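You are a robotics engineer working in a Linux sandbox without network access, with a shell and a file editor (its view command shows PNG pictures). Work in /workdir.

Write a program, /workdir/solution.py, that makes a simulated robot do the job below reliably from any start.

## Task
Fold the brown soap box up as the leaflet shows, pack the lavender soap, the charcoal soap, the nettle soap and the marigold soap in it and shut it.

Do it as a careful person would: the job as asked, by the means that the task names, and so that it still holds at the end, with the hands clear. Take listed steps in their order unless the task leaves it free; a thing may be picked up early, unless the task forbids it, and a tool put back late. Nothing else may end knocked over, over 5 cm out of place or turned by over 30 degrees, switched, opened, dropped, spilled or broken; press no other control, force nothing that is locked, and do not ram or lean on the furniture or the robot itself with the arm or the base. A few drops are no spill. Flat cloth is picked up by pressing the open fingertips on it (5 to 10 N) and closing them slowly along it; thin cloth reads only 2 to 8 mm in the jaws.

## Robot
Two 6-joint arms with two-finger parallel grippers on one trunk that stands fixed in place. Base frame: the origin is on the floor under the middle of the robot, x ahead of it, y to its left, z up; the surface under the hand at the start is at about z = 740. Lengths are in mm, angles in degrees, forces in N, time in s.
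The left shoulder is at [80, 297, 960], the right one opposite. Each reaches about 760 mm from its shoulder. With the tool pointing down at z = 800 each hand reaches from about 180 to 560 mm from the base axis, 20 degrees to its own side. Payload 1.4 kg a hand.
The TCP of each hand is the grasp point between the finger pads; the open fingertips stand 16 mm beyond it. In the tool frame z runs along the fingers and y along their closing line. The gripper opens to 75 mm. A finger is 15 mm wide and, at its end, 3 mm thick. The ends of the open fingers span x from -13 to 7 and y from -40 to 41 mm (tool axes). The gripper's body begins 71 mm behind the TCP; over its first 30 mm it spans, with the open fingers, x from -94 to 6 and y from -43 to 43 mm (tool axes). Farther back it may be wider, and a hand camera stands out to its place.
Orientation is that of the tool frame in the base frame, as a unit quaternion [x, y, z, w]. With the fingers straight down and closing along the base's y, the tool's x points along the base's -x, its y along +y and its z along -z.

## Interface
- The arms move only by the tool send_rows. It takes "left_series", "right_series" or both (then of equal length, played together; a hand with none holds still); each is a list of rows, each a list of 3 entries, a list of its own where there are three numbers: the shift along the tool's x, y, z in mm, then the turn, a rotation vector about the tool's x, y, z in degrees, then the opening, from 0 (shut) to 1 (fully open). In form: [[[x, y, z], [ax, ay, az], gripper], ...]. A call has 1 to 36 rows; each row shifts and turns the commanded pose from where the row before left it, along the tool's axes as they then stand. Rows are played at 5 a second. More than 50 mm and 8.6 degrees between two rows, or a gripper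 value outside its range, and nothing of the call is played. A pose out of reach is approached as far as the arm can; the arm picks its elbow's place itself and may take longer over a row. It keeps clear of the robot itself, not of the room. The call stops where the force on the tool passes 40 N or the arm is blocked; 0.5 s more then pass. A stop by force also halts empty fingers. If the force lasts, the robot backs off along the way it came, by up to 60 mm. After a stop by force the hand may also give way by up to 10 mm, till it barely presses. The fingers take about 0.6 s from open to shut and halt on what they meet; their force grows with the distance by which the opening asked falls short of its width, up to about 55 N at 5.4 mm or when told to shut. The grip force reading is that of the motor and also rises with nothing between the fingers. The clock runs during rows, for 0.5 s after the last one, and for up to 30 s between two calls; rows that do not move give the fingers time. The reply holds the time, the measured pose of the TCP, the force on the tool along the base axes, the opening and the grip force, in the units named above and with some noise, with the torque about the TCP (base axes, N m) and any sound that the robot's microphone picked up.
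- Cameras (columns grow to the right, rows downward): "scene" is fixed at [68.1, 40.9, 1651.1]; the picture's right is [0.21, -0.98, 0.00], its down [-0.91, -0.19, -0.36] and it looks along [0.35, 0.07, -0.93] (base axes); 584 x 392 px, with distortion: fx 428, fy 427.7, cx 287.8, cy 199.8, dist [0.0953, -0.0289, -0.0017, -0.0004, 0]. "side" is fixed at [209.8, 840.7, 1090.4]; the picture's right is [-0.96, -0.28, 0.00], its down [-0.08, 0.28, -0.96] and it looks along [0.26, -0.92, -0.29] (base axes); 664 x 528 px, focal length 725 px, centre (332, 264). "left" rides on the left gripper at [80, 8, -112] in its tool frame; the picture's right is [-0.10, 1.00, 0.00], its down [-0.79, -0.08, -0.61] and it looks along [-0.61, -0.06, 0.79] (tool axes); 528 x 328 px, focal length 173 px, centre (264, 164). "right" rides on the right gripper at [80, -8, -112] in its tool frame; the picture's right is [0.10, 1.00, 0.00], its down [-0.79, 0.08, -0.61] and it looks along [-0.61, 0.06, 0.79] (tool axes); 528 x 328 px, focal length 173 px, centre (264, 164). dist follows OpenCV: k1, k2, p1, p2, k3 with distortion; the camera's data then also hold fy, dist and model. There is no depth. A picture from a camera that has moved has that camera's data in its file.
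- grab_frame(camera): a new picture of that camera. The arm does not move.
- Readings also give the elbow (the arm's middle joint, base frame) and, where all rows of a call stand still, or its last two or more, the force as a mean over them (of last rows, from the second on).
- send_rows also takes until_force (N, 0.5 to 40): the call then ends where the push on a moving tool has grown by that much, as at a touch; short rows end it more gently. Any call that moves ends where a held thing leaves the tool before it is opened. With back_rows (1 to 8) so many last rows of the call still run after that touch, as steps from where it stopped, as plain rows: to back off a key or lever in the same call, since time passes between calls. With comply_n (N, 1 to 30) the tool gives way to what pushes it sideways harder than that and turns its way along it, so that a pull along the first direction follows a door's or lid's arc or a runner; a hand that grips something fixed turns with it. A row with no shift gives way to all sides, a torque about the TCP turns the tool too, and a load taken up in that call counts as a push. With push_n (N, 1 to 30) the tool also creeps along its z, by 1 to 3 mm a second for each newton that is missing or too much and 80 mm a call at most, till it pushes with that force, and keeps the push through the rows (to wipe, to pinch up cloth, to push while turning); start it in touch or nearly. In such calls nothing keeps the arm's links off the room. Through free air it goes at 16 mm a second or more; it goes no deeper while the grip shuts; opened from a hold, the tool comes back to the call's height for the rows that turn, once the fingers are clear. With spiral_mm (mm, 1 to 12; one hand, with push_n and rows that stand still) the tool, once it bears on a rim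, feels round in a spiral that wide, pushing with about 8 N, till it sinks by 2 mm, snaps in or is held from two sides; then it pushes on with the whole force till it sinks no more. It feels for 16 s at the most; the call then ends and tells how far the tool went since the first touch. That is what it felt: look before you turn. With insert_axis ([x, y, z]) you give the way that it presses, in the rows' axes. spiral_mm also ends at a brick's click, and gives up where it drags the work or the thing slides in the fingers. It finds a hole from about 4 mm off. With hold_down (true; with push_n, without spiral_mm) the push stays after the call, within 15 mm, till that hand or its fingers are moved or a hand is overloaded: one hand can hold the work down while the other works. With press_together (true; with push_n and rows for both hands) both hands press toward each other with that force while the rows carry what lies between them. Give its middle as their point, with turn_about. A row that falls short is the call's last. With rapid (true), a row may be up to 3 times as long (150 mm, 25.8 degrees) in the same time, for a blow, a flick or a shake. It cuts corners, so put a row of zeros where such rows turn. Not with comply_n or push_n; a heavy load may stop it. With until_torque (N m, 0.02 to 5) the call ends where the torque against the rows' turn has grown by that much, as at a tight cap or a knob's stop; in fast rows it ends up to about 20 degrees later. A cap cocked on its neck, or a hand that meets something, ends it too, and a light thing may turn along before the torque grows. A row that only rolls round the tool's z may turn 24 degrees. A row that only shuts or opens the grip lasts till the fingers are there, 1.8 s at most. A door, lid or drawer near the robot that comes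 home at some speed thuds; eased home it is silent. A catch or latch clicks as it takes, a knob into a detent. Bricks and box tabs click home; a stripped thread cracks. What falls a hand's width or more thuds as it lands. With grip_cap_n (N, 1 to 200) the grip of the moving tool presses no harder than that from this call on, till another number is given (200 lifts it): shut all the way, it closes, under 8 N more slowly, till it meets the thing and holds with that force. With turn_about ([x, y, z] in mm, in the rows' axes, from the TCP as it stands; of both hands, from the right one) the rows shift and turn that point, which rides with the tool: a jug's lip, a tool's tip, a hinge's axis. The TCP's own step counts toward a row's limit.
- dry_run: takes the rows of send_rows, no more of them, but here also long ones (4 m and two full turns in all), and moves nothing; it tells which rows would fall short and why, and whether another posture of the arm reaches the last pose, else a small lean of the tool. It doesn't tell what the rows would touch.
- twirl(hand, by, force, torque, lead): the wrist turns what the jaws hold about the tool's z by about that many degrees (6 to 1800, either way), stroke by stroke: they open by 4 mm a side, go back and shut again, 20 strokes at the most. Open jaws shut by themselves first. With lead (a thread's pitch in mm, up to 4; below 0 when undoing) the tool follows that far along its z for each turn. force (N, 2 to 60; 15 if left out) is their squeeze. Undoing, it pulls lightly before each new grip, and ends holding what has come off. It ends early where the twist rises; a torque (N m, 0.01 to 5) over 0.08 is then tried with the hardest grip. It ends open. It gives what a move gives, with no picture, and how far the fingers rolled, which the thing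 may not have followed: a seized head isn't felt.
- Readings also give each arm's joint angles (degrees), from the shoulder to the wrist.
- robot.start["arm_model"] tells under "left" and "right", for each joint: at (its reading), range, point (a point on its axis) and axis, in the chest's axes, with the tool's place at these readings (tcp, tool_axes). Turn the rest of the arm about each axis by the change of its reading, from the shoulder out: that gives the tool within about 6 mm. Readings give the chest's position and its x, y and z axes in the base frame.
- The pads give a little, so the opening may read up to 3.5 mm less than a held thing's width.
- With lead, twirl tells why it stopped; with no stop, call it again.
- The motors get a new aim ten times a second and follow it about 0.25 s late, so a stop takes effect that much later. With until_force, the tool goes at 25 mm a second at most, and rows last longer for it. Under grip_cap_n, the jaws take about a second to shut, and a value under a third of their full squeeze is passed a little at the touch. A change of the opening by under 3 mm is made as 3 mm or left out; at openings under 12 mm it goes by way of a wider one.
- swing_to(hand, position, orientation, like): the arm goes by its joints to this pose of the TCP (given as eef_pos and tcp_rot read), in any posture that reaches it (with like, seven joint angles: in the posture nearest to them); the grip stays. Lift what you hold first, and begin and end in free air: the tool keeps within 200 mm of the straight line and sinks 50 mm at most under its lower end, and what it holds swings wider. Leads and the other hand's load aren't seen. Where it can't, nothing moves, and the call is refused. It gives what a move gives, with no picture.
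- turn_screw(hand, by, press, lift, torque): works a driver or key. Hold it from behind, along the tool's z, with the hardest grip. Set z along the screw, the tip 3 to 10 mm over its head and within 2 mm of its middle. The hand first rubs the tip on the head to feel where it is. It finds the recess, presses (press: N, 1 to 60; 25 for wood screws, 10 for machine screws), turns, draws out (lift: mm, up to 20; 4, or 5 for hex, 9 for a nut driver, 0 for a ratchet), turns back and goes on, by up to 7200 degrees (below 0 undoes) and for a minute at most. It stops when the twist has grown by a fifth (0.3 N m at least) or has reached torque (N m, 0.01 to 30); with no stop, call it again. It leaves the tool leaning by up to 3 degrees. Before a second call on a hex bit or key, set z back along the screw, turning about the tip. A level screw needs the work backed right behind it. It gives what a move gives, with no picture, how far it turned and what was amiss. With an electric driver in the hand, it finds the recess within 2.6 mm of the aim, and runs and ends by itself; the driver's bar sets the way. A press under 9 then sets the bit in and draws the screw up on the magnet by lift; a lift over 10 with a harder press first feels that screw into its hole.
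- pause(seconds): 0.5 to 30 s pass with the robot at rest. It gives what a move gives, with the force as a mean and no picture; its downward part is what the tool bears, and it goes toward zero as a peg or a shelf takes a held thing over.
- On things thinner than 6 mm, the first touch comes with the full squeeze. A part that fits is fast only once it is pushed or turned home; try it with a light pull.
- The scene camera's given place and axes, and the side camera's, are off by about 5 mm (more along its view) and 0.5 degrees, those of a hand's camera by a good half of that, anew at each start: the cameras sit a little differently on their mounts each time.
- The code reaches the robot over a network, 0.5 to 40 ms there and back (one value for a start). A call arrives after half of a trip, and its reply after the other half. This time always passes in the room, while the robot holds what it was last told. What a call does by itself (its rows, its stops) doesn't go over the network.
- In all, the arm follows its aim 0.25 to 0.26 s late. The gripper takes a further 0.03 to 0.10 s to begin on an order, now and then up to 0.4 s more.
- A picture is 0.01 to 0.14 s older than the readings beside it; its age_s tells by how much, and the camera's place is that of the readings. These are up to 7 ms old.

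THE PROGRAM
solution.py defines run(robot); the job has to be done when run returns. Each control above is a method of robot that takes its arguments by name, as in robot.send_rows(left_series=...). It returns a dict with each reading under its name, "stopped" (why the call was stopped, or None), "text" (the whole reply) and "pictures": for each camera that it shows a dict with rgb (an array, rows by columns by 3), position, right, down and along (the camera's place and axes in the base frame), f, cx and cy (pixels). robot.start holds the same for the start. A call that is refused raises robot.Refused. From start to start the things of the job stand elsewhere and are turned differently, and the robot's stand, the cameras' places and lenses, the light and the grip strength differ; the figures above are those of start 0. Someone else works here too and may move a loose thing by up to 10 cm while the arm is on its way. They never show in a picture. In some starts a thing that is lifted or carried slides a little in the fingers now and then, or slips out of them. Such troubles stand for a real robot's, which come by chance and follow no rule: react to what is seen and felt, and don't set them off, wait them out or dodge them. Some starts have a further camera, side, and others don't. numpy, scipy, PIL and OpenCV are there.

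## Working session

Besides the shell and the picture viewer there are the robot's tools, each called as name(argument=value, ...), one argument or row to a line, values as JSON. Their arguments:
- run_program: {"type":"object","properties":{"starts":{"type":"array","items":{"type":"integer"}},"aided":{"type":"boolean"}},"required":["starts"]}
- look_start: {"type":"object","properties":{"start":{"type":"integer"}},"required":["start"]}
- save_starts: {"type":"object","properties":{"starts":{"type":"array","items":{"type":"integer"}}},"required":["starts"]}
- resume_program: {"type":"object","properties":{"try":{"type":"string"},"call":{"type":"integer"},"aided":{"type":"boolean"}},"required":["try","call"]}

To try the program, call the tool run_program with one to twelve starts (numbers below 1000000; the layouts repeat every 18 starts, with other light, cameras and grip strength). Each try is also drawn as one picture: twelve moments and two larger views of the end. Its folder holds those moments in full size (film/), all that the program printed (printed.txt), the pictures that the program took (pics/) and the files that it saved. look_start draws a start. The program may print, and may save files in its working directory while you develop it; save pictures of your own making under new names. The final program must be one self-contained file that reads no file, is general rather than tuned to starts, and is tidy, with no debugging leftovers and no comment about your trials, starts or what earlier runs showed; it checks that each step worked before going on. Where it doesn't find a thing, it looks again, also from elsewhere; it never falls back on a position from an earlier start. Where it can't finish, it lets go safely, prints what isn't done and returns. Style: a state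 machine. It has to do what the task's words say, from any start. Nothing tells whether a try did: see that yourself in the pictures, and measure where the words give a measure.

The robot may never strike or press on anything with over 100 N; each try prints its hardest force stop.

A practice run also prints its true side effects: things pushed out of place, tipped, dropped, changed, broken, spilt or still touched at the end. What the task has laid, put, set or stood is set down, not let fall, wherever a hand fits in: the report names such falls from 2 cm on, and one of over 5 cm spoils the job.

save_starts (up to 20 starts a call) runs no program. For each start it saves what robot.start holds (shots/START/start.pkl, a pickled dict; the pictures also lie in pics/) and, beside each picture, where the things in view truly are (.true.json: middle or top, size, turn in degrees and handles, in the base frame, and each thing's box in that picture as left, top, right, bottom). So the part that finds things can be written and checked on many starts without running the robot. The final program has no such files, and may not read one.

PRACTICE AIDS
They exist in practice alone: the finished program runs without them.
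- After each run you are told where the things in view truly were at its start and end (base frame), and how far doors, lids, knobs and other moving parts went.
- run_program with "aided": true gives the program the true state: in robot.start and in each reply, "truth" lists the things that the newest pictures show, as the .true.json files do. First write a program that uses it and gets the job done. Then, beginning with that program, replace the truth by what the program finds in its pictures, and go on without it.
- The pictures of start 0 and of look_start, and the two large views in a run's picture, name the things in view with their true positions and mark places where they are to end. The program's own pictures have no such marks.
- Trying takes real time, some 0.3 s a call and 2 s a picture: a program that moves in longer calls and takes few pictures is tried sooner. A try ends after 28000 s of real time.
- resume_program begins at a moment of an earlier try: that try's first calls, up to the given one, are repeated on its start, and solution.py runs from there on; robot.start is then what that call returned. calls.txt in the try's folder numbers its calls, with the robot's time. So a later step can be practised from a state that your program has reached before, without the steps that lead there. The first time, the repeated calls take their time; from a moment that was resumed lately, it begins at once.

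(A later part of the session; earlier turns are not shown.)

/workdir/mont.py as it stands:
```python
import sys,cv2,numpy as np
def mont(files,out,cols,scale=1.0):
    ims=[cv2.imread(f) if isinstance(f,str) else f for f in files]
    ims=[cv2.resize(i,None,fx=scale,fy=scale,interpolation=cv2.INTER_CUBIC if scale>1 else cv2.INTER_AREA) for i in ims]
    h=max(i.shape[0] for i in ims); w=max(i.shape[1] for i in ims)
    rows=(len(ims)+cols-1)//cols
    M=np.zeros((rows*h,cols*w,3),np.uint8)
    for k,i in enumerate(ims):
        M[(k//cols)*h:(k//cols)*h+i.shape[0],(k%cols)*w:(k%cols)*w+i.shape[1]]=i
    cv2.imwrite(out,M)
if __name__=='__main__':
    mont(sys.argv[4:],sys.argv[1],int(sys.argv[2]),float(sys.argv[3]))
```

```bash
cd /workdir; ls; wc -l src/*.py x1.py
```

```text
__pycache__
dev.py
e.py
e1.py
e2.py
e3.py
e4.py
e5.py
e6.py
e7.py
e8.py
fit0.py
kin.py
last.sh
lib0.py
mk.sh
mont.py
pics
runs
shots
solution.py
src
start0
t1.py
t2.py
t3.py
t4.py
t5.py
t6.py
t7.py
tab.py
v
x1.py
  117 src/a_geom.py
  152 src/b_arm.py
  110 src/c_view.py
  125 src/d_box.py
  100 src/e_rig.py
   76 src/y_dev.py
   85 x1.py
  765 total
```

```bash
cd /workdir; cat src/a_geom.py src/b_arm.py
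```

```text
import cv2
import numpy as np
from scipy.ndimage import map_coordinates
from scipy.optimize import least_squares
from scipy.spatial.transform import Rotation

TABLE = 740.0
UP = np.array([0.0, 0.0, 1.0])


class Trouble(Exception):
    """A step did not work."""


# ---------------------------------------------------------------- geometry

def vec(*values):
    return np.array(values, float)


def sin(degrees):
    return np.sin(np.radians(degrees))


def cos(degrees):
    return np.cos(np.radians(degrees))


def bearing(x, y):
    return np.degrees(np.arctan2(y, x))


def wrap(degrees, period=360.0):
    return (degrees + period / 2) % period - period / 2


def rot(degrees):
    """The matrix of a rotation vector."""
    return cv2.Rodrigues(np.radians(np.array(degrees, float)))[0]


def unrot(matrix):
    return Rotation.from_matrix(matrix).as_rotvec(degrees=True)


def yaw(degrees):
    return rot([0, 0, degrees])


def orient(heading, pitch=0.0, roll=0.0):
    """Tool pointing down, its slanted side (-x) toward the heading.

    The fingertips lead along the heading by pitch, and to its left by roll.
    """
    return yaw(heading) @ rot([0, -pitch, 0]) @ rot([roll, 0, 0]) @ np.diag([-1.0, 1.0, -1.0])


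UPPER_ARM, FOREARM, WRIST = 264.0, vec(-60, 0, 245), 74.0
HAND = vec(44, 0, 166.3)
JOINT_LOW = vec(-148, -88, 20, -88, 2, -118)
JOINT_HIGH = vec(173, 118, 175, 88, 178, 118)
JOINT_STIFFNESS = vec(78, 78, 78, 11, 11, 11)  # N m per radian


def shoulder(side):
    """side is 1 for the left arm and -1 for the right one."""
    return vec(60, 300 * side, 960)


def chain(side, q):
    """The joints' places and axes, and the tool's rotation."""
    R = yaw(-side * q[0])
    places, axes = [shoulder(side), shoulder(side) + R @ [20, 0, 0]], [-side * UP]
    for angle, link in zip(q[1:4], (UP * UPPER_ARM, FOREARM, UP * WRIST)):
        axes.append(R[:, 1])
        R = R @ rot([0, angle, 0])
        places.append(places[-1] + R @ link)
    axes.append(-side * R[:, 0])
    R = R @ rot([side * (90 - q[4]), 0, 0]) @ yaw(-side * q[5])
    return np.array(places + places[-1:]), np.array(axes + [-side * R[:, 2]]), R


def forward(side, q):
    """Joint angles to the pose of the TCP."""
    places, _, R = chain(side, q)
    return places[-1] + R @ HAND, R


def lead(side, q, point, force):
    """How far the soft joints' command must lead for a point of the tool to exert a force."""
    places, axes, R = chain(side, q)
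    levers = (places[-1] + R @ (HAND + point) - places) / 1000
    return np.degrees((np.cross(levers, force) * axes).sum(1) / JOINT_STIFFNESS)


def inverse(side, p, R):
    """Joint angles for a pose of the TCP; the elbow is straight where it is too far."""
    w = p - R @ HAND - shoulder(side)
    swing = bearing(w[0], w[1])
    Q = yaw(-swing) @ R
    z = Q[:, 2]
    dip = bearing(z[0], -z[2])
    out, up = np.hypot(w[0], w[1]) - 20 - WRIST * cos(dip), w[2] + WRIST * sin(dip)
    a, b = UPPER_ARM, np.linalg.norm(FOREARM)
    c = np.clip(np.hypot(out, up), 30, a + b - 1e-6)
    q2 = 90 - bearing(out, up) - np.degrees(np.arccos((a * a + c * c - b * b) / (2 * a * c)))
    q3 = 180 - np.degrees(np.arccos((a * a + b * b - c * c) / (2 * a * b))) + bearing(FOREARM[2], -FOREARM[0])
    x = vec(-sin(dip), 0, -cos(dip))
    spin = bearing(Q[:, 0] @ x, Q[:, 0] @ np.cross(z, x))
    lean = np.degrees(np.arcsin(np.clip(z[1], -1, 1)))
    return vec(-side * swing, q2, q3, dip + 90 - q2 - q3, 90 + side * lean, -side * spin)


def slack(q):
    """Degrees left to the nearest joint stop."""
    return min((q - JOINT_LOW).min(), (JOINT_HIGH - q).min())


# ---------------------------------------------------------------- arms

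OPENING = 75.0
TIP = 16.0


class Aim:
    """A waypoint: where a point of the tool is to be, how the tool is turned, and what it exerts there."""

    def __init__(self, place, R, gap=None, point=(0, 0, TIP), force=(0, 0, 0)):
        self.place, self.R, self.gap = np.array(place, float), R, gap
        self.point, self.force = np.array(point, float), np.array(force, float)
        self.trim = np.zeros(6)

    @property
    def tcp(self):
        return self.place - self.R @ self.point

    def toward(self, other, t):
        here = self.tcp + self.R @ other.point
        aim = Aim(here + (other.place - here) * t, self.R @ rot(unrot(self.R.T @ other.R) * t), other.gap,
                  other.point, self.force + (other.force - self.force) * t)
        return aim.trimmed(self.trim + (other.trim - self.trim) * t)

    def trimmed(self, trim):
        """The same waypoint with the joints' commands offset."""
        aim = Aim(self.place, self.R, self.gap, self.point, self.force)
        aim.trim = trim
        return aim

    def shifted(self, by, gap=None, force=(0, 0, 0)):
        return Aim(self.place + by, self.R, gap, self.point, force)


class Arm:
    """One arm. Poses are true ones: the errors of the readings are taken out."""

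    def __init__(self, name, reply):
        self.name = name
        self.side = 1 if name == "left" else -1
        self.joint_error = np.zeros(6)
        self.base_error = np.zeros(3)
        self.read(reply)
        self.gap = OPENING
        self.give_in()
        picture = reply["pictures"][name]
        p, R = self.motor_pose
        self.eye = R.T @ (np.array(picture["position"]) - p), R.T @ camera_axes(picture)
        self.eye_shift = np.zeros(3)
        self.eye_turn = np.zeros(3)

    def read(self, reply):
        self.motor_pose = (np.array(reply[self.name + "_eef_pos"], float),
                           Rotation.from_quat(reply[self.name + "_tcp_rot"]).as_matrix())
        self.width = reply[self.name + "_width"]
        self.force = np.array(reply[self.name + "_force"], float)

    def true(self, motor_pose):
        p, R = forward(self.side, inverse(self.side, *motor_pose) + self.joint_error)
        return p + self.base_error, R

    def joints(self, p, R):
        return inverse(self.side, p - self.base_error, R) - self.joint_error

    @property
    def pose(self):
        return self.true(self.motor_pose)

    def give_in(self):
        """After a stop the command is where the arm is."""
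        self.sent = self.motor_pose
        self.aim = Aim(*self.pose, point=(0, 0, 0))

    def target(self, aim):
        """Joint angles for a waypoint; far from the shoulder the tool leans, as little as will do."""
        out = aim.place - shoulder(self.side)
        axis = np.cross(out, UP) / np.hypot(out[0], out[1])
        for lean in np.arange(0, 60, 1.0):
            R = rot(axis * lean) @ aim.R
            q = self.joints(aim.place - R @ aim.point, R)
            if q[3] < JOINT_HIGH[3] - 7 and q[2] > JOINT_LOW[2] + 12:
                break
        return q

    def command(self, aim):
        q = self.target(aim)
        return q + lead(self.side, q, aim.point, aim.force) + aim.trim

    def point(self, on_tool):
        p, R = self.pose
        return p + R @ on_tool

    def corrected(self, limit):
        """The trim that takes up what the arm lags behind its aim, worth a push of limit N at the most."""
        aim = self.aim
        trim = aim.trim + self.target(aim) - inverse(self.side, *self.motor_pose)
        return trim * min(1.0, limit / (np.abs(trim / vec(0.4, 0.4, 0.3, 1.3, 1.0, 0.5)).max() + 1e-9))

    def miss(self):
        return np.linalg.norm(self.point(self.aim.point) - self.aim.place)

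    def reaches(self, aim, spare=1.0):
        return slack(self.command(aim)) > spare

    def stride(self, joints, step, turn):
        """The number of rows that a run of joint angles needs."""
        poses = [forward(self.side, q) for q in joints]
        load = max(max(np.linalg.norm(b[0] - a[0]) / step, np.linalg.norm(unrot(a[1].T @ b[1])) / turn)
                   for a, b in zip(poses, poses[1:]))
        return max(1, int(np.ceil(load * (len(poses) - 1))))

    def rows(self, way, step=40.0, turn=8.0):
        """Rows along straight lines through the waypoints."""
        rows, gap = [], self.gap
        for aim in way:
            gap = gap if aim.gap is None else aim.gap
            count = self.stride([self.command(self.aim.toward(aim, t)) for t in np.linspace(0, 1, 5)], step, turn)
            rows += [(self.command(self.aim.toward(aim, t)), gap) for t in np.arange(1, count + 1) / count]
            self.aim = aim
        return rows

    def swing_rows(self, way):
        """Rows through the waypoints that move the joints evenly, for free air."""
        rows, q, gap = [], inverse(self.side, *self.sent), self.gap
        for aim in way:
            gap = gap if aim.gap is None else aim.gap
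            end = np.clip(self.command(aim), JOINT_LOW + 1, JOINT_HIGH - 1)
            count = self.stride(np.linspace(q, end, 7), 45, 8)
            rows += [(joints, gap) for joints in np.linspace(q, end, count + 1)[1:]]
            q, self.aim = end, aim
        return rows

    def series(self, rows):
        """The rows as send_rows takes them; the arm notes them as sent."""
        series = []
        for q, self.gap in rows:
            p, R = forward(self.side, np.clip(q, JOINT_LOW + 0.5, JOINT_HIGH - 0.5))
            p0, R0 = self.sent
            shift, spin = R0.T @ (p - p0), unrot(R0.T @ R)
            shift *= min(1.0, 49.5 / (np.linalg.norm(shift) + 1e-9))
            spin *= min(1.0, 8.5 / (np.linalg.norm(spin) + 1e-9))
            series.append([shift.tolist(), spin.tolist(), float(np.clip(self.gap / OPENING, 0, 1))])
            self.sent = p0 + R0 @ shift, R0 @ rot(spin)
        return series

    def camera(self, picture):
        """True place and axes of the hand camera for one of its pictures."""
        R = camera_axes(picture) @ self.eye[1].T
        p, R = self.true((np.array(picture["position"]) - R @ self.eye[0], R))
        return p + R @ (self.eye[0] + self.eye_shift), R @ rot(self.eye_turn) @ self.eye[1]
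```

```bash
cd /workdir; cat src/c_view.py src/d_box.py src/e_rig.py src/y_dev.py
```

```text
# ---------------------------------------------------------------- pictures

def camera_axes(picture):
    axes = np.column_stack([picture[key] for key in ("right", "down", "along")])
    return Rotation.from_matrix(axes).as_matrix()


class View:
    """A picture, its camera, and its colours relative to the bare table's."""

    def __init__(self, picture, place=None):
        self.picture = picture
        self.position, self.axes = place or (np.array(picture["position"], float), camera_axes(picture))
        rgb = cv2.GaussianBlur(np.asarray(picture["rgb"], np.float32), (0, 0), 0.6) + 4
        self.height, self.width = rgb.shape[:2]
        grey = rgb.mean(2)
        warm = np.log(rgb[..., 0] / rgb[..., 2])
        green = np.log(rgb[..., 1] / np.sqrt(rgb[..., 0] * rgb[..., 2]))
        bright = grey > np.percentile(grey, 50)
        counts, edges = np.histogram(warm[bright], np.arange(-0.5, 1.5, 0.02))
        counts = counts * (edges[:-1] < np.percentile(warm[bright], 45))
        table = bright & (abs(warm - edges[np.convolve(counts, np.ones(5), "same").argmax()] - 0.01) < 0.08)
        self.grey = grey / np.median(grey[table])
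        self.warm = warm - np.median(warm[table])
        self.green = green - np.median(green[table])

    def local(self, points):
        return (np.asarray(points, float) - self.position) @ self.axes

    def pixels(self, local):
        """Pixels of points given in the camera's axes."""
        c = self.picture
        depth = np.maximum(local[..., 2], 1.0)
        x, y = local[..., 0] / depth, local[..., 1] / depth
        if c.get("dist") is not None:
            k1, k2, p1, p2, k3 = c["dist"]
            r2 = np.minimum(x * x + y * y, 1.5)
            gain = 1 + k1 * r2 + k2 * r2 ** 2 + k3 * r2 ** 3
            x, y = (x * gain + 2 * p1 * x * y + p2 * (r2 + 2 * x * x),
                    y * gain + p1 * (r2 + 2 * y * y) + 2 * p2 * x * y)
        return np.stack([c["f"] * x + c["cx"], c.get("fy", c["f"]) * y + c["cy"]], -1)

    def project(self, points):
        return self.pixels(self.local(points))

    def shows(self, pixels, border=3):
        x, y = pixels[..., 0], pixels[..., 1]
        return (x > border) & (x < self.width - 1 - border) & (y > border) & (y < self.height - 1 - border)

    def plan(self, image, xs, ys, z):
        """An image laid out on the level z: rows go along x, columns along y."""
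        points = np.stack(np.broadcast_arrays(xs[:, None], ys[None], z), -1)
        pixels = self.project(points).astype(np.float32)
        return cv2.remap(image.astype(np.float32), pixels[..., 0], pixels[..., 1], cv2.INTER_LINEAR)

    def cardness(self):
        """1 on card, -1 on what is plainly something else, 0 where it is too dark to tell."""
        card = np.clip((self.warm - 0.28) / 0.1, -1, 1)
        card = np.minimum(card, np.clip((1.05 - self.warm) / 0.1, -1, 1))
        card = np.minimum(card, np.clip((0.22 - abs(self.green)) / 0.05, -1, 1))
        return card * (self.grey > 0.33)


def sample(image, pixels):
    return map_coordinates(image, [pixels[..., 1], pixels[..., 0]], order=1, mode="nearest")


def peak(strength, places):
    """Place and height of each row's strongest response, between the samples."""
    best = strength.argmax(1)
    near = np.clip(best[:, None] + np.arange(-2, 3), 0, len(places) - 1)
    weight = np.take_along_axis(strength, near, 1).clip(1e-6) ** 2
    return (weight * places[near]).sum(1) / weight.sum(1), strength.max(1)


def normals(view, points, along, outward):
    """Pixels of edge points, and the edges' outward normals in the picture."""
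    pixels = view.project(points)
    run = view.project(points + along) - pixels
    normal = np.column_stack([-run[:, 1], run[:, 0]]) / (np.linalg.norm(run, axis=1)[:, None] + 1e-9)
    return pixels, normal * np.sign(((view.project(points + outward) - pixels) * normal).sum(1))[:, None]


# Outlines of an open finger in the tool frame: two ends, and the way out of the finger.
FINGER_EDGES = [((-7.8, 37.5, 11.2), (-20.3, 37.5, -4.8), (0, -1, 0)),
                ((-20.3, 37.5, -4.8), (-33.6, 37.5, -26.8), (0, -1, 0)),
                ((8, 40.3, 11.2), (8, 43.5, -6.8), (0, 1, 0)),
                ((8, 43.5, -9.8), (8, 56.4, -40.8), (0, 1, 0))]


def find_eye_shift(arm, pictures):
    """How far the hand camera sits off its given place, from the open fingers' outline."""
    edges = np.array([np.array(edge) * [1, sign, 1] for edge in FINGER_EDGES for sign in (1, -1)])
    a, b, outward = np.repeat(edges, 9, 0).transpose(1, 0, 2)
    points = a + (b - a) * np.tile(np.linspace(0.1, 0.9, 9), len(edges))[:, None]
    view = View(pictures[0], arm.eye)
    grey = np.mean([View(picture).grey for picture in pictures], 0)
    shift = np.zeros(3)
    for reach in (14, 10, 6, 4, 3):
        pixels, normal = normals(view, points - shift, (b - a) / 50, outward)
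        steps = np.arange(-reach - 1, reach + 1.1, 0.5)
        line = sample(grey, pixels[:, None] + normal[:, None] * steps[:, None])
        rise = line[:, 4:] - line[:, :-4]
        rough = peak(rise / (line[:, :-4] + 0.15), steps[2:-2])[0]
        found = pixels + normal * peak(rise * (abs(steps[2:-2] - rough[:, None]) < 2.2), steps[2:-2])[0][:, None]
        shift = least_squares(lambda s: ((view.project(points - s) - found) * normal).sum(1), shift,
                              loss="cauchy", f_scale=max(0.4, reach / 6)).x
    return shift


# ---------------------------------------------------------------- the box
# Box frame: the origin is on the table under the middle of the base, u points to the lid, v to its left.

CARD = 2.6
SIDE_V, END_U, EAR_U, WALL = 91.4, 74.1, 70.8, 39.3
TOP_U, INNER_U, LID_U, FLAP_U, WING_V = -113.4, -120.3, 113.4, 251.0, 86.3

# The left half of the flat blank's outline, from the inner wall to the tuck flap.
HALF_BLANK = [(-157.5, 0), (-157.5, 32), (-160.5, 33), (-160.5, 67), (-157.5, 68), (-157.5, 85.9), (-121.4, 88.7),
              (-121.4, 118.7), (-101.5, 128.7), (-71, 128.7), (-71, 130.7), (71, 130.7), (71, 128.7),
              (97.5, 128.7), (117.3, 118.7), (117.3, 86.3), (119.2, 86.3), (126.2, 100.3), (139.3, 110.4),
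              (154.4, 118), (233.5, 118), (245.3, 87.1), (251, 86.3), (251, 82.6), (282.8, 70.4), (282.8, 0)]


def mirrored(half):
    return np.array(half + [(u, -v) for u, v in half[::-1] if v], float)


BLANK = mirrored(HALF_BLANK)


def rim(polygon, spacing=3.0):
    """Points along a clockwise outline, with its direction and outward normal there."""
    points, along = [], []
    for a, b in zip(polygon, np.roll(polygon, -1, 0)):
        length = np.linalg.norm(b - a)
        for t in np.arange(3, length - 2.99, spacing):
            points.append(a + (b - a) * t / length)
            along.append((b - a) / length)
    points, along = (np.pad(x, ((0, 0), (0, 1))) for x in (points, along))
    return points, along, np.cross(UP, along)


class Box:
    """Where the box lies and how far each panel is folded."""

    def __init__(self, x, y, heading):
        self.x, self.y, self.heading = x, y, heading

    def at(self, points):
        return np.asarray(points, float) @ yaw(self.heading).T + [self.x, self.y, TABLE]

    def local(self, points):
        return (np.asarray(points, float) - [self.x, self.y, TABLE]) @ yaw(self.heading)


def find_blank(views):
    """The flat blank's rough place, by laying its shape over the table seen from above."""
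    cell = 4.0
    xs, ys = np.arange(-150, 1100, cell), np.arange(-750, 750, cell)
    card = np.clip(sum(view.plan(view.cardness(), xs, ys, TABLE + CARD) for view in views), -1, 1)
    best = None
    for heading in np.arange(-180, 180, 2.0):
        corners = (BLANK @ yaw(heading)[:2, :2].T / cell + 80)[:, ::-1]
        shape = cv2.fillPoly(np.zeros((161, 161), np.uint8), [np.int32(corners * 16)], 1, shift=4)
        border = cv2.dilate(shape, np.ones((9, 9), np.uint8)) - shape
        pattern = shape / shape.sum() - 0.6 * border / border.sum()
        score = cv2.matchTemplate(card, pattern.astype(np.float32), cv2.TM_CCORR) / 1.6
        i, j = np.unravel_index(score.argmax(), score.shape)
        if best is None or score[i, j] > best[0]:
            best = score[i, j], Box(xs[i + 80], ys[j + 80], heading)
    return best


def place_camera(view, box, rough):
    """Moves the view's camera so that the flat blank's outline fits; tells whether it did."""
    points, along, outward = rim(BLANK)
    clear = ~((abs(points[:, 1]) < 98) & (abs(abs(points[:, 0]) - 119) < 4))
    turn = yaw(box.heading)
    points, along, outward = box.at(points[clear]), along[clear] @ turn.T, outward[clear] @ turn.T
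    if rough:
        card = cv2.GaussianBlur(view.cardness().astype(np.float32), (0, 0), 2)
        probes = [view.local(points[::3] + outward[::3] * d) for d in (-12, 12)]

        def fit(spin):
            inside, outside = (view.pixels(probe @ rot(spin)) for probe in probes)
            return ((sample(card, inside) - sample(card, outside)) * view.shows(inside) * view.shows(outside)).sum()

        grid = np.arange(-10, 10.1, 2)
        view.axes = view.axes @ rot(max(((a, b, c) for a in grid for b in grid for c in (-6, -3, 0, 3, 6)), key=fit))
    for reach in (16, 12, 8, 5, 3, 2, 2):
        edge = points + np.outer(((view.position - points) * outward).sum(1) < 0, UP * CARD)
        pixels, normal = normals(view, edge, along, outward)
        steps = np.arange(-reach - 3, reach + 3.1, 0.5)
        line = pixels[:, None] + normal[:, None] * steps[:, None]
        warm, grey = sample(view.warm, line), sample(view.grey, line)
        plausible = (warm[:, :-12] > 0.3) & (warm[:, :-12] < 1) & (warm[:, 12:] < 0.25) & (grey[:, 12:] > 0.45)
        offset, strength = peak((warm[:, 4:-8] - warm[:, 8:-4]) * plausible, steps[6:-6])
        good = (strength > 0.12) & view.shows(pixels) & (view.local(edge)[:, 2] > 20)
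        if good.sum() < 80:
            return False
        found, local = (pixels + normal * offset[:, None])[good], view.local(edge[good])

        def misses(x):
            return ((view.pixels((local - x[:3]) @ rot(x[3:] / 4)) - found) * normal[good]).sum(1)

        result = least_squares(lambda x: np.r_[misses(x), x * 0.03], np.zeros(6), loss="cauchy",
                               f_scale=max(0.5, reach / 4), max_nfev=8)
        view.position, view.axes = view.position + view.axes @ result.x[:3], view.axes @ rot(result.x[3:] / 4)
    return (abs(misses(result.x)) < 0.5).sum() > max(130, 0.75 * good.sum())


def calibrate(arms, box, sightings):
    """Fits both arms' errors and the blank's place to the sightings (arm, picture, camera on the box)."""
    eye_shifts = [arm.eye_shift for arm in arms]
    start = vec(box.x, box.y, box.heading)
    spread = np.r_[np.tile([0.5, 0.6, 0.7, 5, 4, 4, 20, 20, 20, 0.7, 0.7, 0.7, 0.35, 0.35, 0.35], 2), 10, 10, 2]

    def misses(x):
        box.x, box.y, box.heading = start + x[30:]
        out = [x / spread]
        for arm, eye_shift, own in zip(arms, eye_shifts, x[:30].reshape(2, 15)):
            arm.joint_error, arm.base_error = own[:6].copy(), own[6:9].copy()
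            arm.eye_shift, arm.eye_turn = eye_shift + own[9:12], own[12:].copy()
            usual = vec(380, 100 * arm.side, 820), orient(0)
            out.append((arm.true(usual)[0] - usual[0]) / 6)
        for arm, picture, (position, axes) in sightings:
            p, R = arm.camera(picture)
            out += [(p - box.at(position)) / 0.7, unrot(R @ (yaw(box.heading) @ axes).T) / 0.17]
        return np.concatenate(out)

    rest = misses(least_squares(misses, np.zeros(33), x_scale=spread, loss="soft_l1", max_nfev=25).x)
    return np.sqrt(np.mean(rest[39:] ** 2))


# ---------------------------------------------------------------- the robot

class Rig:
    """Both arms, the cameras and what is known about the box."""

    def __init__(self, robot):
        self.robot = robot
        self.left, self.right = self.arms = [Arm(name, robot.start) for name in ("left", "right")]
        self.box = None
        self.reply = robot.start

    def take(self, reply):
        self.reply = reply
        for arm in self.arms:
            arm.read(reply)

    def play(self, plans, **options):
        """Plays rows for one arm or both; tells whether all of them ran."""
        count = max(len(rows) for rows in plans.values())
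        plans = {arm: rows + rows[-1:] * (count - len(rows)) for arm, rows in plans.items()}
        for first in range(0, count, 36):
            series = {arm.name + "_series": arm.series(rows[first:first + 36]) for arm, rows in plans.items()}
            self.take(self.robot.send_rows(**series, **options))
            if self.reply["stopped"] or "out of reach" in self.reply["text"]:
                for arm in plans:
                    arm.give_in()
                return False
        return True

    def move(self, arm, *way, step=40.0, turn=8.0, **options):
        return self.play({arm: arm.rows(way, step, turn)}, **options)

    def trace(self, ways, limit=15.0, step=15.0):
        """Goes through waypoints one call each, leaning on the soft joints as much as the load asks."""
        for aims in zip(*ways.values()):
            if not self.play({arm: arm.rows([aim.trimmed(arm.corrected(limit))], step)
                              for arm, aim in zip(ways, aims)}):
                return False
        return True

    def settle(self, *arms, within=1.2, limit=4.0):
        """Takes up what the arms fall short of their aims in free air."""
        for _ in range(3):
            ways = {arm: [arm.aim] for arm in arms if arm.miss() > within}
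            if not ways:
                break
            self.trace(ways, limit)

    def swing(self, ways):
        return self.play({arm: arm.swing_rows(way) for arm, way in ways.items()})

    def rest(self, seconds=0.5):
        self.take(self.robot.pause(seconds=seconds))

    def picture(self, name):
        return self.robot.grab_frame(camera=name)["pictures"][name]

    def look(self, arm):
        picture = self.picture(arm.name)
        return View(picture, arm.camera(picture))

    def aside(self, arm):
        return Aim((290, 330 * arm.side, 915), orient(0, 10), OPENING)

    def on_box(self, place, heading=0.0, pitch=0.0, roll=0.0, gap=None, point=(0, 0, TIP), force=(0, 0, 0)):
        """A waypoint given in the box frame."""
        box = self.box
        return Aim(box.at(place), orient(box.heading + heading, pitch, roll), gap, point, yaw(box.heading) @ force)


def survey(rig):
    """Finds the blank, and looks at it from several sides to learn the arms' errors."""
    rig.swing({arm: [rig.aside(arm)] for arm in rig.arms})
    score, rig.box = find_blank([View(rig.picture("scene"))])
    if score < 0.5:
        raise Trouble("the blank is not to be seen")
    box = rig.box
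    middle = box.at([20, 0, 0])
    sightings = []
    for arm in rig.arms:
        pictures = []
        for x, y, z, heading, pitch, roll in ((0, 90, 170, 0, 15, 10), (-20, 60, 140, 75, 25, 0),
                                              (0, 20, 110, 35, 5, -15), (30, 70, 110, 0, 20, 28),
                                              (-30, 110, 130, 50, 0, 0)):
            p = vec(np.clip(middle[0] + x, 340, 430), middle[1] * 0.7 + y * arm.side, TABLE + z)
            rig.swing({arm: [Aim(p, orient(-heading * arm.side, pitch, -roll * arm.side), OPENING, (0, 0, 0))]})
            rig.rest()
            pictures.append(rig.picture(arm.name))
        rig.swing({arm: [rig.aside(arm)]})
        arm.eye_shift = find_eye_shift(arm, pictures)
        for picture in pictures:
            view = View(picture, arm.camera(picture))
            if place_camera(view, box, rough=True):
                sightings.append((arm, picture, (box.local(view.position), yaw(-box.heading) @ view.axes)))
    misfit = calibrate(rig.arms, box, sightings)
    note("survey", score, len(sightings), misfit, box.x, box.y, box.heading)
    for arm in rig.arms:
        note(arm.name, arm.joint_error, arm.base_error, arm.eye_shift, arm.eye_turn)


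# ---- dev hooks
import pickle, builtins, copy
np.set_printoptions(suppress=True, linewidth=200, precision=1)
_f = open('out.txt', 'w')
def note(*a):
    builtins.print(*[round(float(x), 2) if isinstance(x, (float, np.floating)) else x for x in a], file=_f, flush=True)
class Spy:
    def __init__(s, robot):
        s.robot = robot; s.start = robot.start; s.Refused = robot.Refused; s.n = 0; s.T = {}; s.seen = []; s.log = []; s.truth(robot.start)
    def truth(s, r):
        if r.get('truth') is not None and r.get('pictures'):
            s.seen = []
            for t in r['truth']:
                k = t['name'].replace('brown soap box', '').strip() or 'box'; s.T[k] = t; s.seen.append(k)
    def __getattr__(s, name):
        def call(**kw):
            r = getattr(s.robot, name)(**kw); s.n += 1; s.truth(r)
            if name == 'grab_frame':
                s.log.append(dict(n=s.n, cam=kw['camera'], pic=r['pictures'][kw['camera']], T={k: s.T[k] for k in s.seen}))
            elif name != 'dry_run':
                extra = [l for l in r['text'].split('\n') if not l.startswith(('t:', 'left_', 'right_', 'chest', 'left joints allow', 'right joints allow'))]
                if extra or r['stopped']: note('   !', s.n, r['stopped'], extra)
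            return r
        return call
SAVED = {}; TOLD = {}
def keep(rig, tag):
    spy = rig.robot; d = {k: v for k, v in rig.__dict__.items() if k not in ('robot', 'reply')}
    SAVED[tag] = pickle.dumps(dict(n=spy.n, T=spy.T, d=dump(d)))
    pickle.dump(SAVED, open('keep.pkl', 'wb')); note('== keep', tag, 'call', spy.n, 't', rig.reply.get('t'))
def dump(x):
    if isinstance(x, (Arm, Box, Aim)): return ('@', type(x).__name__, {k: dump(v) for k, v in x.__dict__.items()})
    if isinstance(x, dict): return {k: dump(v) for k, v in x.items()}
    if isinstance(x, list): return [dump(v) for v in x]
    return x
def undump(x):
    if isinstance(x, tuple) and len(x) == 3 and isinstance(x[0], str) and x[0] == '@':
        o = object.__new__(globals()[x[1]]); o.__dict__.update(undump(x[2])); return o
    if isinstance(x, dict): return {k: undump(v) for k, v in x.items()}
    if isinstance(x, list): return [undump(v) for v in x]
    return x
def begin(robot, resume=None):
    spy = Spy(robot)
    if not resume: return Rig(spy)
    SAVED.update(pickle.load(open('/workdir/runs/%s/keep.pkl' % resume[0], 'rb')))
    k = pickle.loads(SAVED[resume[1]]); rig = object.__new__(Rig); rig.__dict__.update(undump(k['d']))
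    rig.left, rig.right = rig.arms; rig.robot = spy; rig.reply = robot.start; spy.n = k['n']; spy.T = k['T']
    for a in rig.arms:
        if 'aim' not in a.__dict__: a.aim = Aim(*a.true(a.sent), point=(0, 0, 0))
        if 'trim' not in a.aim.__dict__: a.aim.trim = np.zeros(6)
    return rig
def finish(rig):
    for e in rig.robot.log:
        if e['cam'] in ('left', 'right'): e['place'] = getattr(rig, e['cam']).camera(e['pic'])
    pickle.dump(rig.robot.log, open('log.pkl', 'wb'))
def say(rig, arm, tag=''):
    a = arm.aim; R1 = arm.pose[1]; b = rig.box; Q = yaw(-b.heading)
    note(arm.name[0], rig.robot.n, 'aim', b.local(a.place), Q @ a.force if a.force.any() else '', 'tip', b.local(arm.point(a.point)), 'rot', Q @ unrot(R1 @ a.R.T), 'F', Q @ arm.force, 'w', arm.width, 'sl %.0f' % slack(inverse(arm.side, *arm.sent)), tag)
def angles(rig, *cams):
    seen = set(); T = rig.robot.T
    for c in cams: rig.picture(c); seen |= set(rig.robot.seen)
    short = lambda k: ''.join(w[0] for w in k.split()).upper()
    b = T['box']
    now = {short(k): '%.0f' % T[k]['now'] for k in sorted(seen) if 'now' in T[k]}
    if 'box' in seen: now['box'] = '%d,%d,%d/%d/%d' % (*b['centre'], b['yaw'] + 90, b['tilt'])
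    out = ' '.join('%s=%s' % (k, v) for k, v in now.items() if v != TOLD.get(k, '0') and (v != '-0' or k in TOLD)); TOLD.update(now)
    return '[' + out + ']'

def tpose(rig):
    b = rig.robot.T['box']; return vec(b['centre'][0], b['centre'][1], b['yaw'] + 90)
def sync(rig, *cams):
    b = rig.box
    if not hasattr(rig, 'off'): rig.off = vec(b.x, b.y, b.heading) - tpose(rig); note('off', rig.off)
    s = angles(rig, *cams); b.x, b.y, b.heading = tpose(rig) + rig.off
    return s
def ang(rig, k): return rig.robot.T[k]['now']
```

```bash
cd /workdir; cat x1.py; cat e8.py; cat mk.sh last.sh
```

```text
def hold(rig,arm,u,v,f,lean=35,fv=0):
    h=lambda z,f=0:rig.on_box([u,v,z],0,5,-arm.side*lean,0,force=(0,fv*(f>0),-f))
    rig.swing({arm:[h(70)]});rig.move(arm,h(3),h(3,f),step=15)
def unhold(rig,arm):
    a=arm.aim;rig.move(arm,a.shifted((0,0,0)),a.shifted((0,0,10)),a.shifted((0,0,80)),step=20)
def side(rig,A,H):
    s=A.side;W=rig.on_box
    hold(rig,H,-10,-s*15,25,fv=s*6)
    def p(th,d=0,N=0,T=0,z=0):
        a=vec(0,s*cos(th),sin(th));n=vec(0,-s*sin(th),cos(th))
        return W(vec(-15,s*SIDE_V,z)+(WALL+d)*a,0,0,-s*5,75,(0,s*37.5,TIP),-N*a+T*n)
    rig.swing({A:[p(0,10,z=70)]})
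    rig.move(A,p(0,10,z=15),p(0,8,T=-3),step=12);say(rig,A,'down')
    rig.move(A,p(0,0,15,-3),step=14);say(rig,A,'push')
    rig.move(A,p(2,0,16,2),p(18,0,15,8),p(34,0,12,10),step=10);say(rig,A,angles(rig,A.name))
    rig.move(A,p(30),p(20,20),step=15);note('rest',sync(rig,A.name));assert ang(rig,A.name+' side')>6
    def c(th,f=0,r=27):
        a=vec(0,s*cos(th),sin(th));n=vec(0,-s*sin(th),cos(th))
        return W(vec(0,s*SIDE_V,1.3)+r*a-4*n,0,0,-s*np.interp(th,(20,60,100),(40,25,5)),0,force=f*n)
    lo=lambda v,z,f=(0,0,0):W([0,s*v,z],0,0,-s*40,0,force=f)
    def polar():
        _,v,z=rig.box.local(A.point(vec(0,0,TIP)));return bearing(s*v-SIDE_V,z-1.3),np.hypot(s*v-SIDE_V,z-1.3)
    rig.move(A,lo(145,25),lo(140,1,(0,0,-2)),lo(124,1,(0,-s*3,-1)),step=12);say(rig,A,'under')
    F=7;ph,r=polar()
    for i in range(10):
        t=ph+8;a=vec(0,s*cos(t),sin(t));n=vec(0,-s*sin(t),cos(t))
        rig.move(A,W(vec(0,s*SIDE_V,1.3)+(min(r,38)-2)*a,0,0,-s*40,0,force=F*n-0.3*F*a),step=14)
        p0=ph;ph,r=polar();note('  F',F,'ph',ph,'r',r)
        if ph>50 or r>44: break
        if ph-p0<6: F=min(F+1.5,14)
    rig.move(A,c(ph,0,38),c(25,0,40),lo(140,8),step=15);note('rest',sync(rig,A.name));th=ang(rig,A.name+' side')
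    rig.move(A,lo(115,3,(0,-s*1,0)),c(th+15,5),step=10);say(rig,A)
    for th in (60,75,90,105,118,130,140):
        rig.trace({A:[c(th,5)]},8)
        if th in(60,90,118,140):say(rig,A,angles(rig,A.name) if th in(90,140) else '')
    rig.move(A,c(110,0,32),c(80,0,36),c(55,0,40),W([0,s*135,70],0,0,-s*20),step=15);note('rest',sync(rig,A.name))
    unhold(rig,H)
def ear(rig,A,e,th):
    s=A.side;W=rig.on_box
    def p(along,inner,outer,h=19):
        return W([e*(EAR_U+along),s*(SIDE_V-(inner+outer)/2),h],0,0,0,inner-outer)
    def tw(ph,gap,h=17,out=0):
        return W(vec(e*EAR_U,s*(SIDE_V+out),h)+33*vec(e*cos(ph),-s*sin(ph),0),-s*e*ph,0,0,gap)
    rig.move(A,tw(0,40,70,8),tw(0,40,17,8),step=20);rig.move(A,tw(0,6),tw(0,6))
    rig.move(A,tw(25,6),tw(50,6),tw(80,6));say(rig,A,angles(rig,A.name))
    rig.move(A,tw(45,6),tw(40,24),tw(40,24,70),step=20)
    def q(ai,ii,ao,io,h=19):
        return W([e*(EAR_U+(ai+ao)/2),s*(SIDE_V-(ii+io)/2),h],s*e*bearing(ii-io,ai-ao),0,0,np.hypot(ii-io,ai-ao))
    rig.move(A,q(42,-4,34,-22,70),q(42,-4,34,-22),step=20)
    rig.move(A,q(34,16,16,-22),q(20,27,-3,-22),q(4,29,-18,-16),q(-10,28,-26,-6),q(-26,25,-28,-4),step=8);rig.settle(A,within=4);say(rig,A)
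    rig.move(A,p(-26,3,3),p(-26,3,3));note(angles(rig,A.name))
    rig.move(A,p(-26,14,-3),p(-26,26,-3),p(-26,26,-3,70),step=12);note('rest',sync(rig,A.name))
def ears(rig,A,H):
    hold(rig,H,0,H.side*30,10,35)
    rig.swing({A:[rig.on_box([-100,A.side*100,90],0,0,0,40)]})
    for e in(-1,1): ear(rig,A,e,0)
    unhold(rig,H)

def drag(rig,spots,du,dv,dh):
    b=rig.box;b0=Box(b.x,b.y,b.heading);x,y,_=b.at([du,dv,0])
    def w(a,t,z,f=0):
        c=Box(b0.x+(x-b0.x)*t,b0.y+(y-b0.y)*t,b0.heading+dh*t)
        c2=Box(b0.x+(x-b0.x)*(t+.01),b0.y+(y-b0.y)*(t+.01),b0.heading+dh*(t+.01))
        p=c.at([*spots[a],z]);d=c2.at([*spots[a],z])-p;d/=np.linalg.norm(d)
        return Aim(p,orient(b0.heading,5,-a.side*25),0,force=-UP*8*(f>0)+d*5*(f>1))
    rig.swing({a:[w(a,0,80)] for a in rig.arms})
    rig.play({a:a.rows([w(a,0,3),w(a,0,3,1)],15) for a in rig.arms})
    rig.play({a:a.rows([w(a,0,3,2)]+[w(a,t,3,2) for t in np.linspace(.2,1,5)],8) for a in rig.arms})
    for a in rig.arms: say(rig,a,'drag')
    rig.play({a:a.rows([a.aim.shifted(0*UP,force=-UP*6),a.aim.shifted(0*UP),a.aim.shifted(10*UP),a.aim.shifted(80*UP)],20) for a in rig.arms})
    note(sync(rig,'right'))
def front1(rig,A,H):
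    W=rig.on_box;s=A.side
    hold(rig,H,-20,-s*40,22,35,fv=s*4)
    def p(th,d=0,N=0,T=0,z=0):
        a=vec(-cos(th),0,sin(th));n=vec(sin(th),0,cos(th))
        return W(vec(-END_U,s*(86.5+2.5+d),z)+70*a,0,0,-s*12,0,force=vec(0,-s*N,0)+T*n)
    rig.swing({A:[p(0,10,z=70)]})
    rig.move(A,p(0,10,z=15),p(0,8,T=-3),step=12)
    rig.move(A,p(0,0,12,-3),step=12);say(rig,A,'push')
    rig.move(A,p(2,0,12,1),p(15,0,12,4),p(30,0,12,6),step=12);say(rig,A,angles(rig,A.name))
    rig.move(A,p(45,0,12,5),p(60,0,12,4),step=12);say(rig,A,angles(rig,A.name))
    rig.move(A,p(75,0,10,3),p(88,0,10,3),step=12);say(rig,A,angles(rig,A.name))
    rig.move(A,p(65,0,6),p(50,0,2),p(48,20),step=15);note('rest',sync(rig,A.name))

def run(robot):
    rig=begin(robot,('025_start9','sides'));L,R=rig.arms;W=rig.on_box;b=rig.box
    ears(rig,R,L);ears(rig,L,R)
    drag(rig,{L:(0,50),R:(0,-50)},25,-15,0)
    rig.swing({a:[rig.aside(a)] for a in rig.arms});note(sync(rig,'scene'))
    rig.rest();keep(rig,'ears')
    front1(rig,R,L)
    rig.rest();keep(rig,'front1')
    finish(rig)
#!/bin/bash
# mk.sh exp.py : dev build
cat src/[a-x]_*.py src/y_dev.py $1 > solution.py; python3 -m py_compile solution.py
#!/bin/bash
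# last.sh [cols scale filter]: print out.txt of the newest run and tile its pictures
D=$(ls -d runs/*/ | sort -V | tail -1); echo $D; cat $D/out.txt 2>/dev/null| sed "s/ sl [0-9]*//; s/\.0\b//g; s/  */ /g" | cut -c1-260; tail -5 $D/printed.txt | cut -c1-300
if [ -n "$1" ]; then F=$(ls $D/pics/*.png | grep -v '/000_' | grep -E "${3:-png}"); echo $F | sed "s#$D/pics/##g"; python3 mont.py v/a.png $1 $2 $F; fi
```

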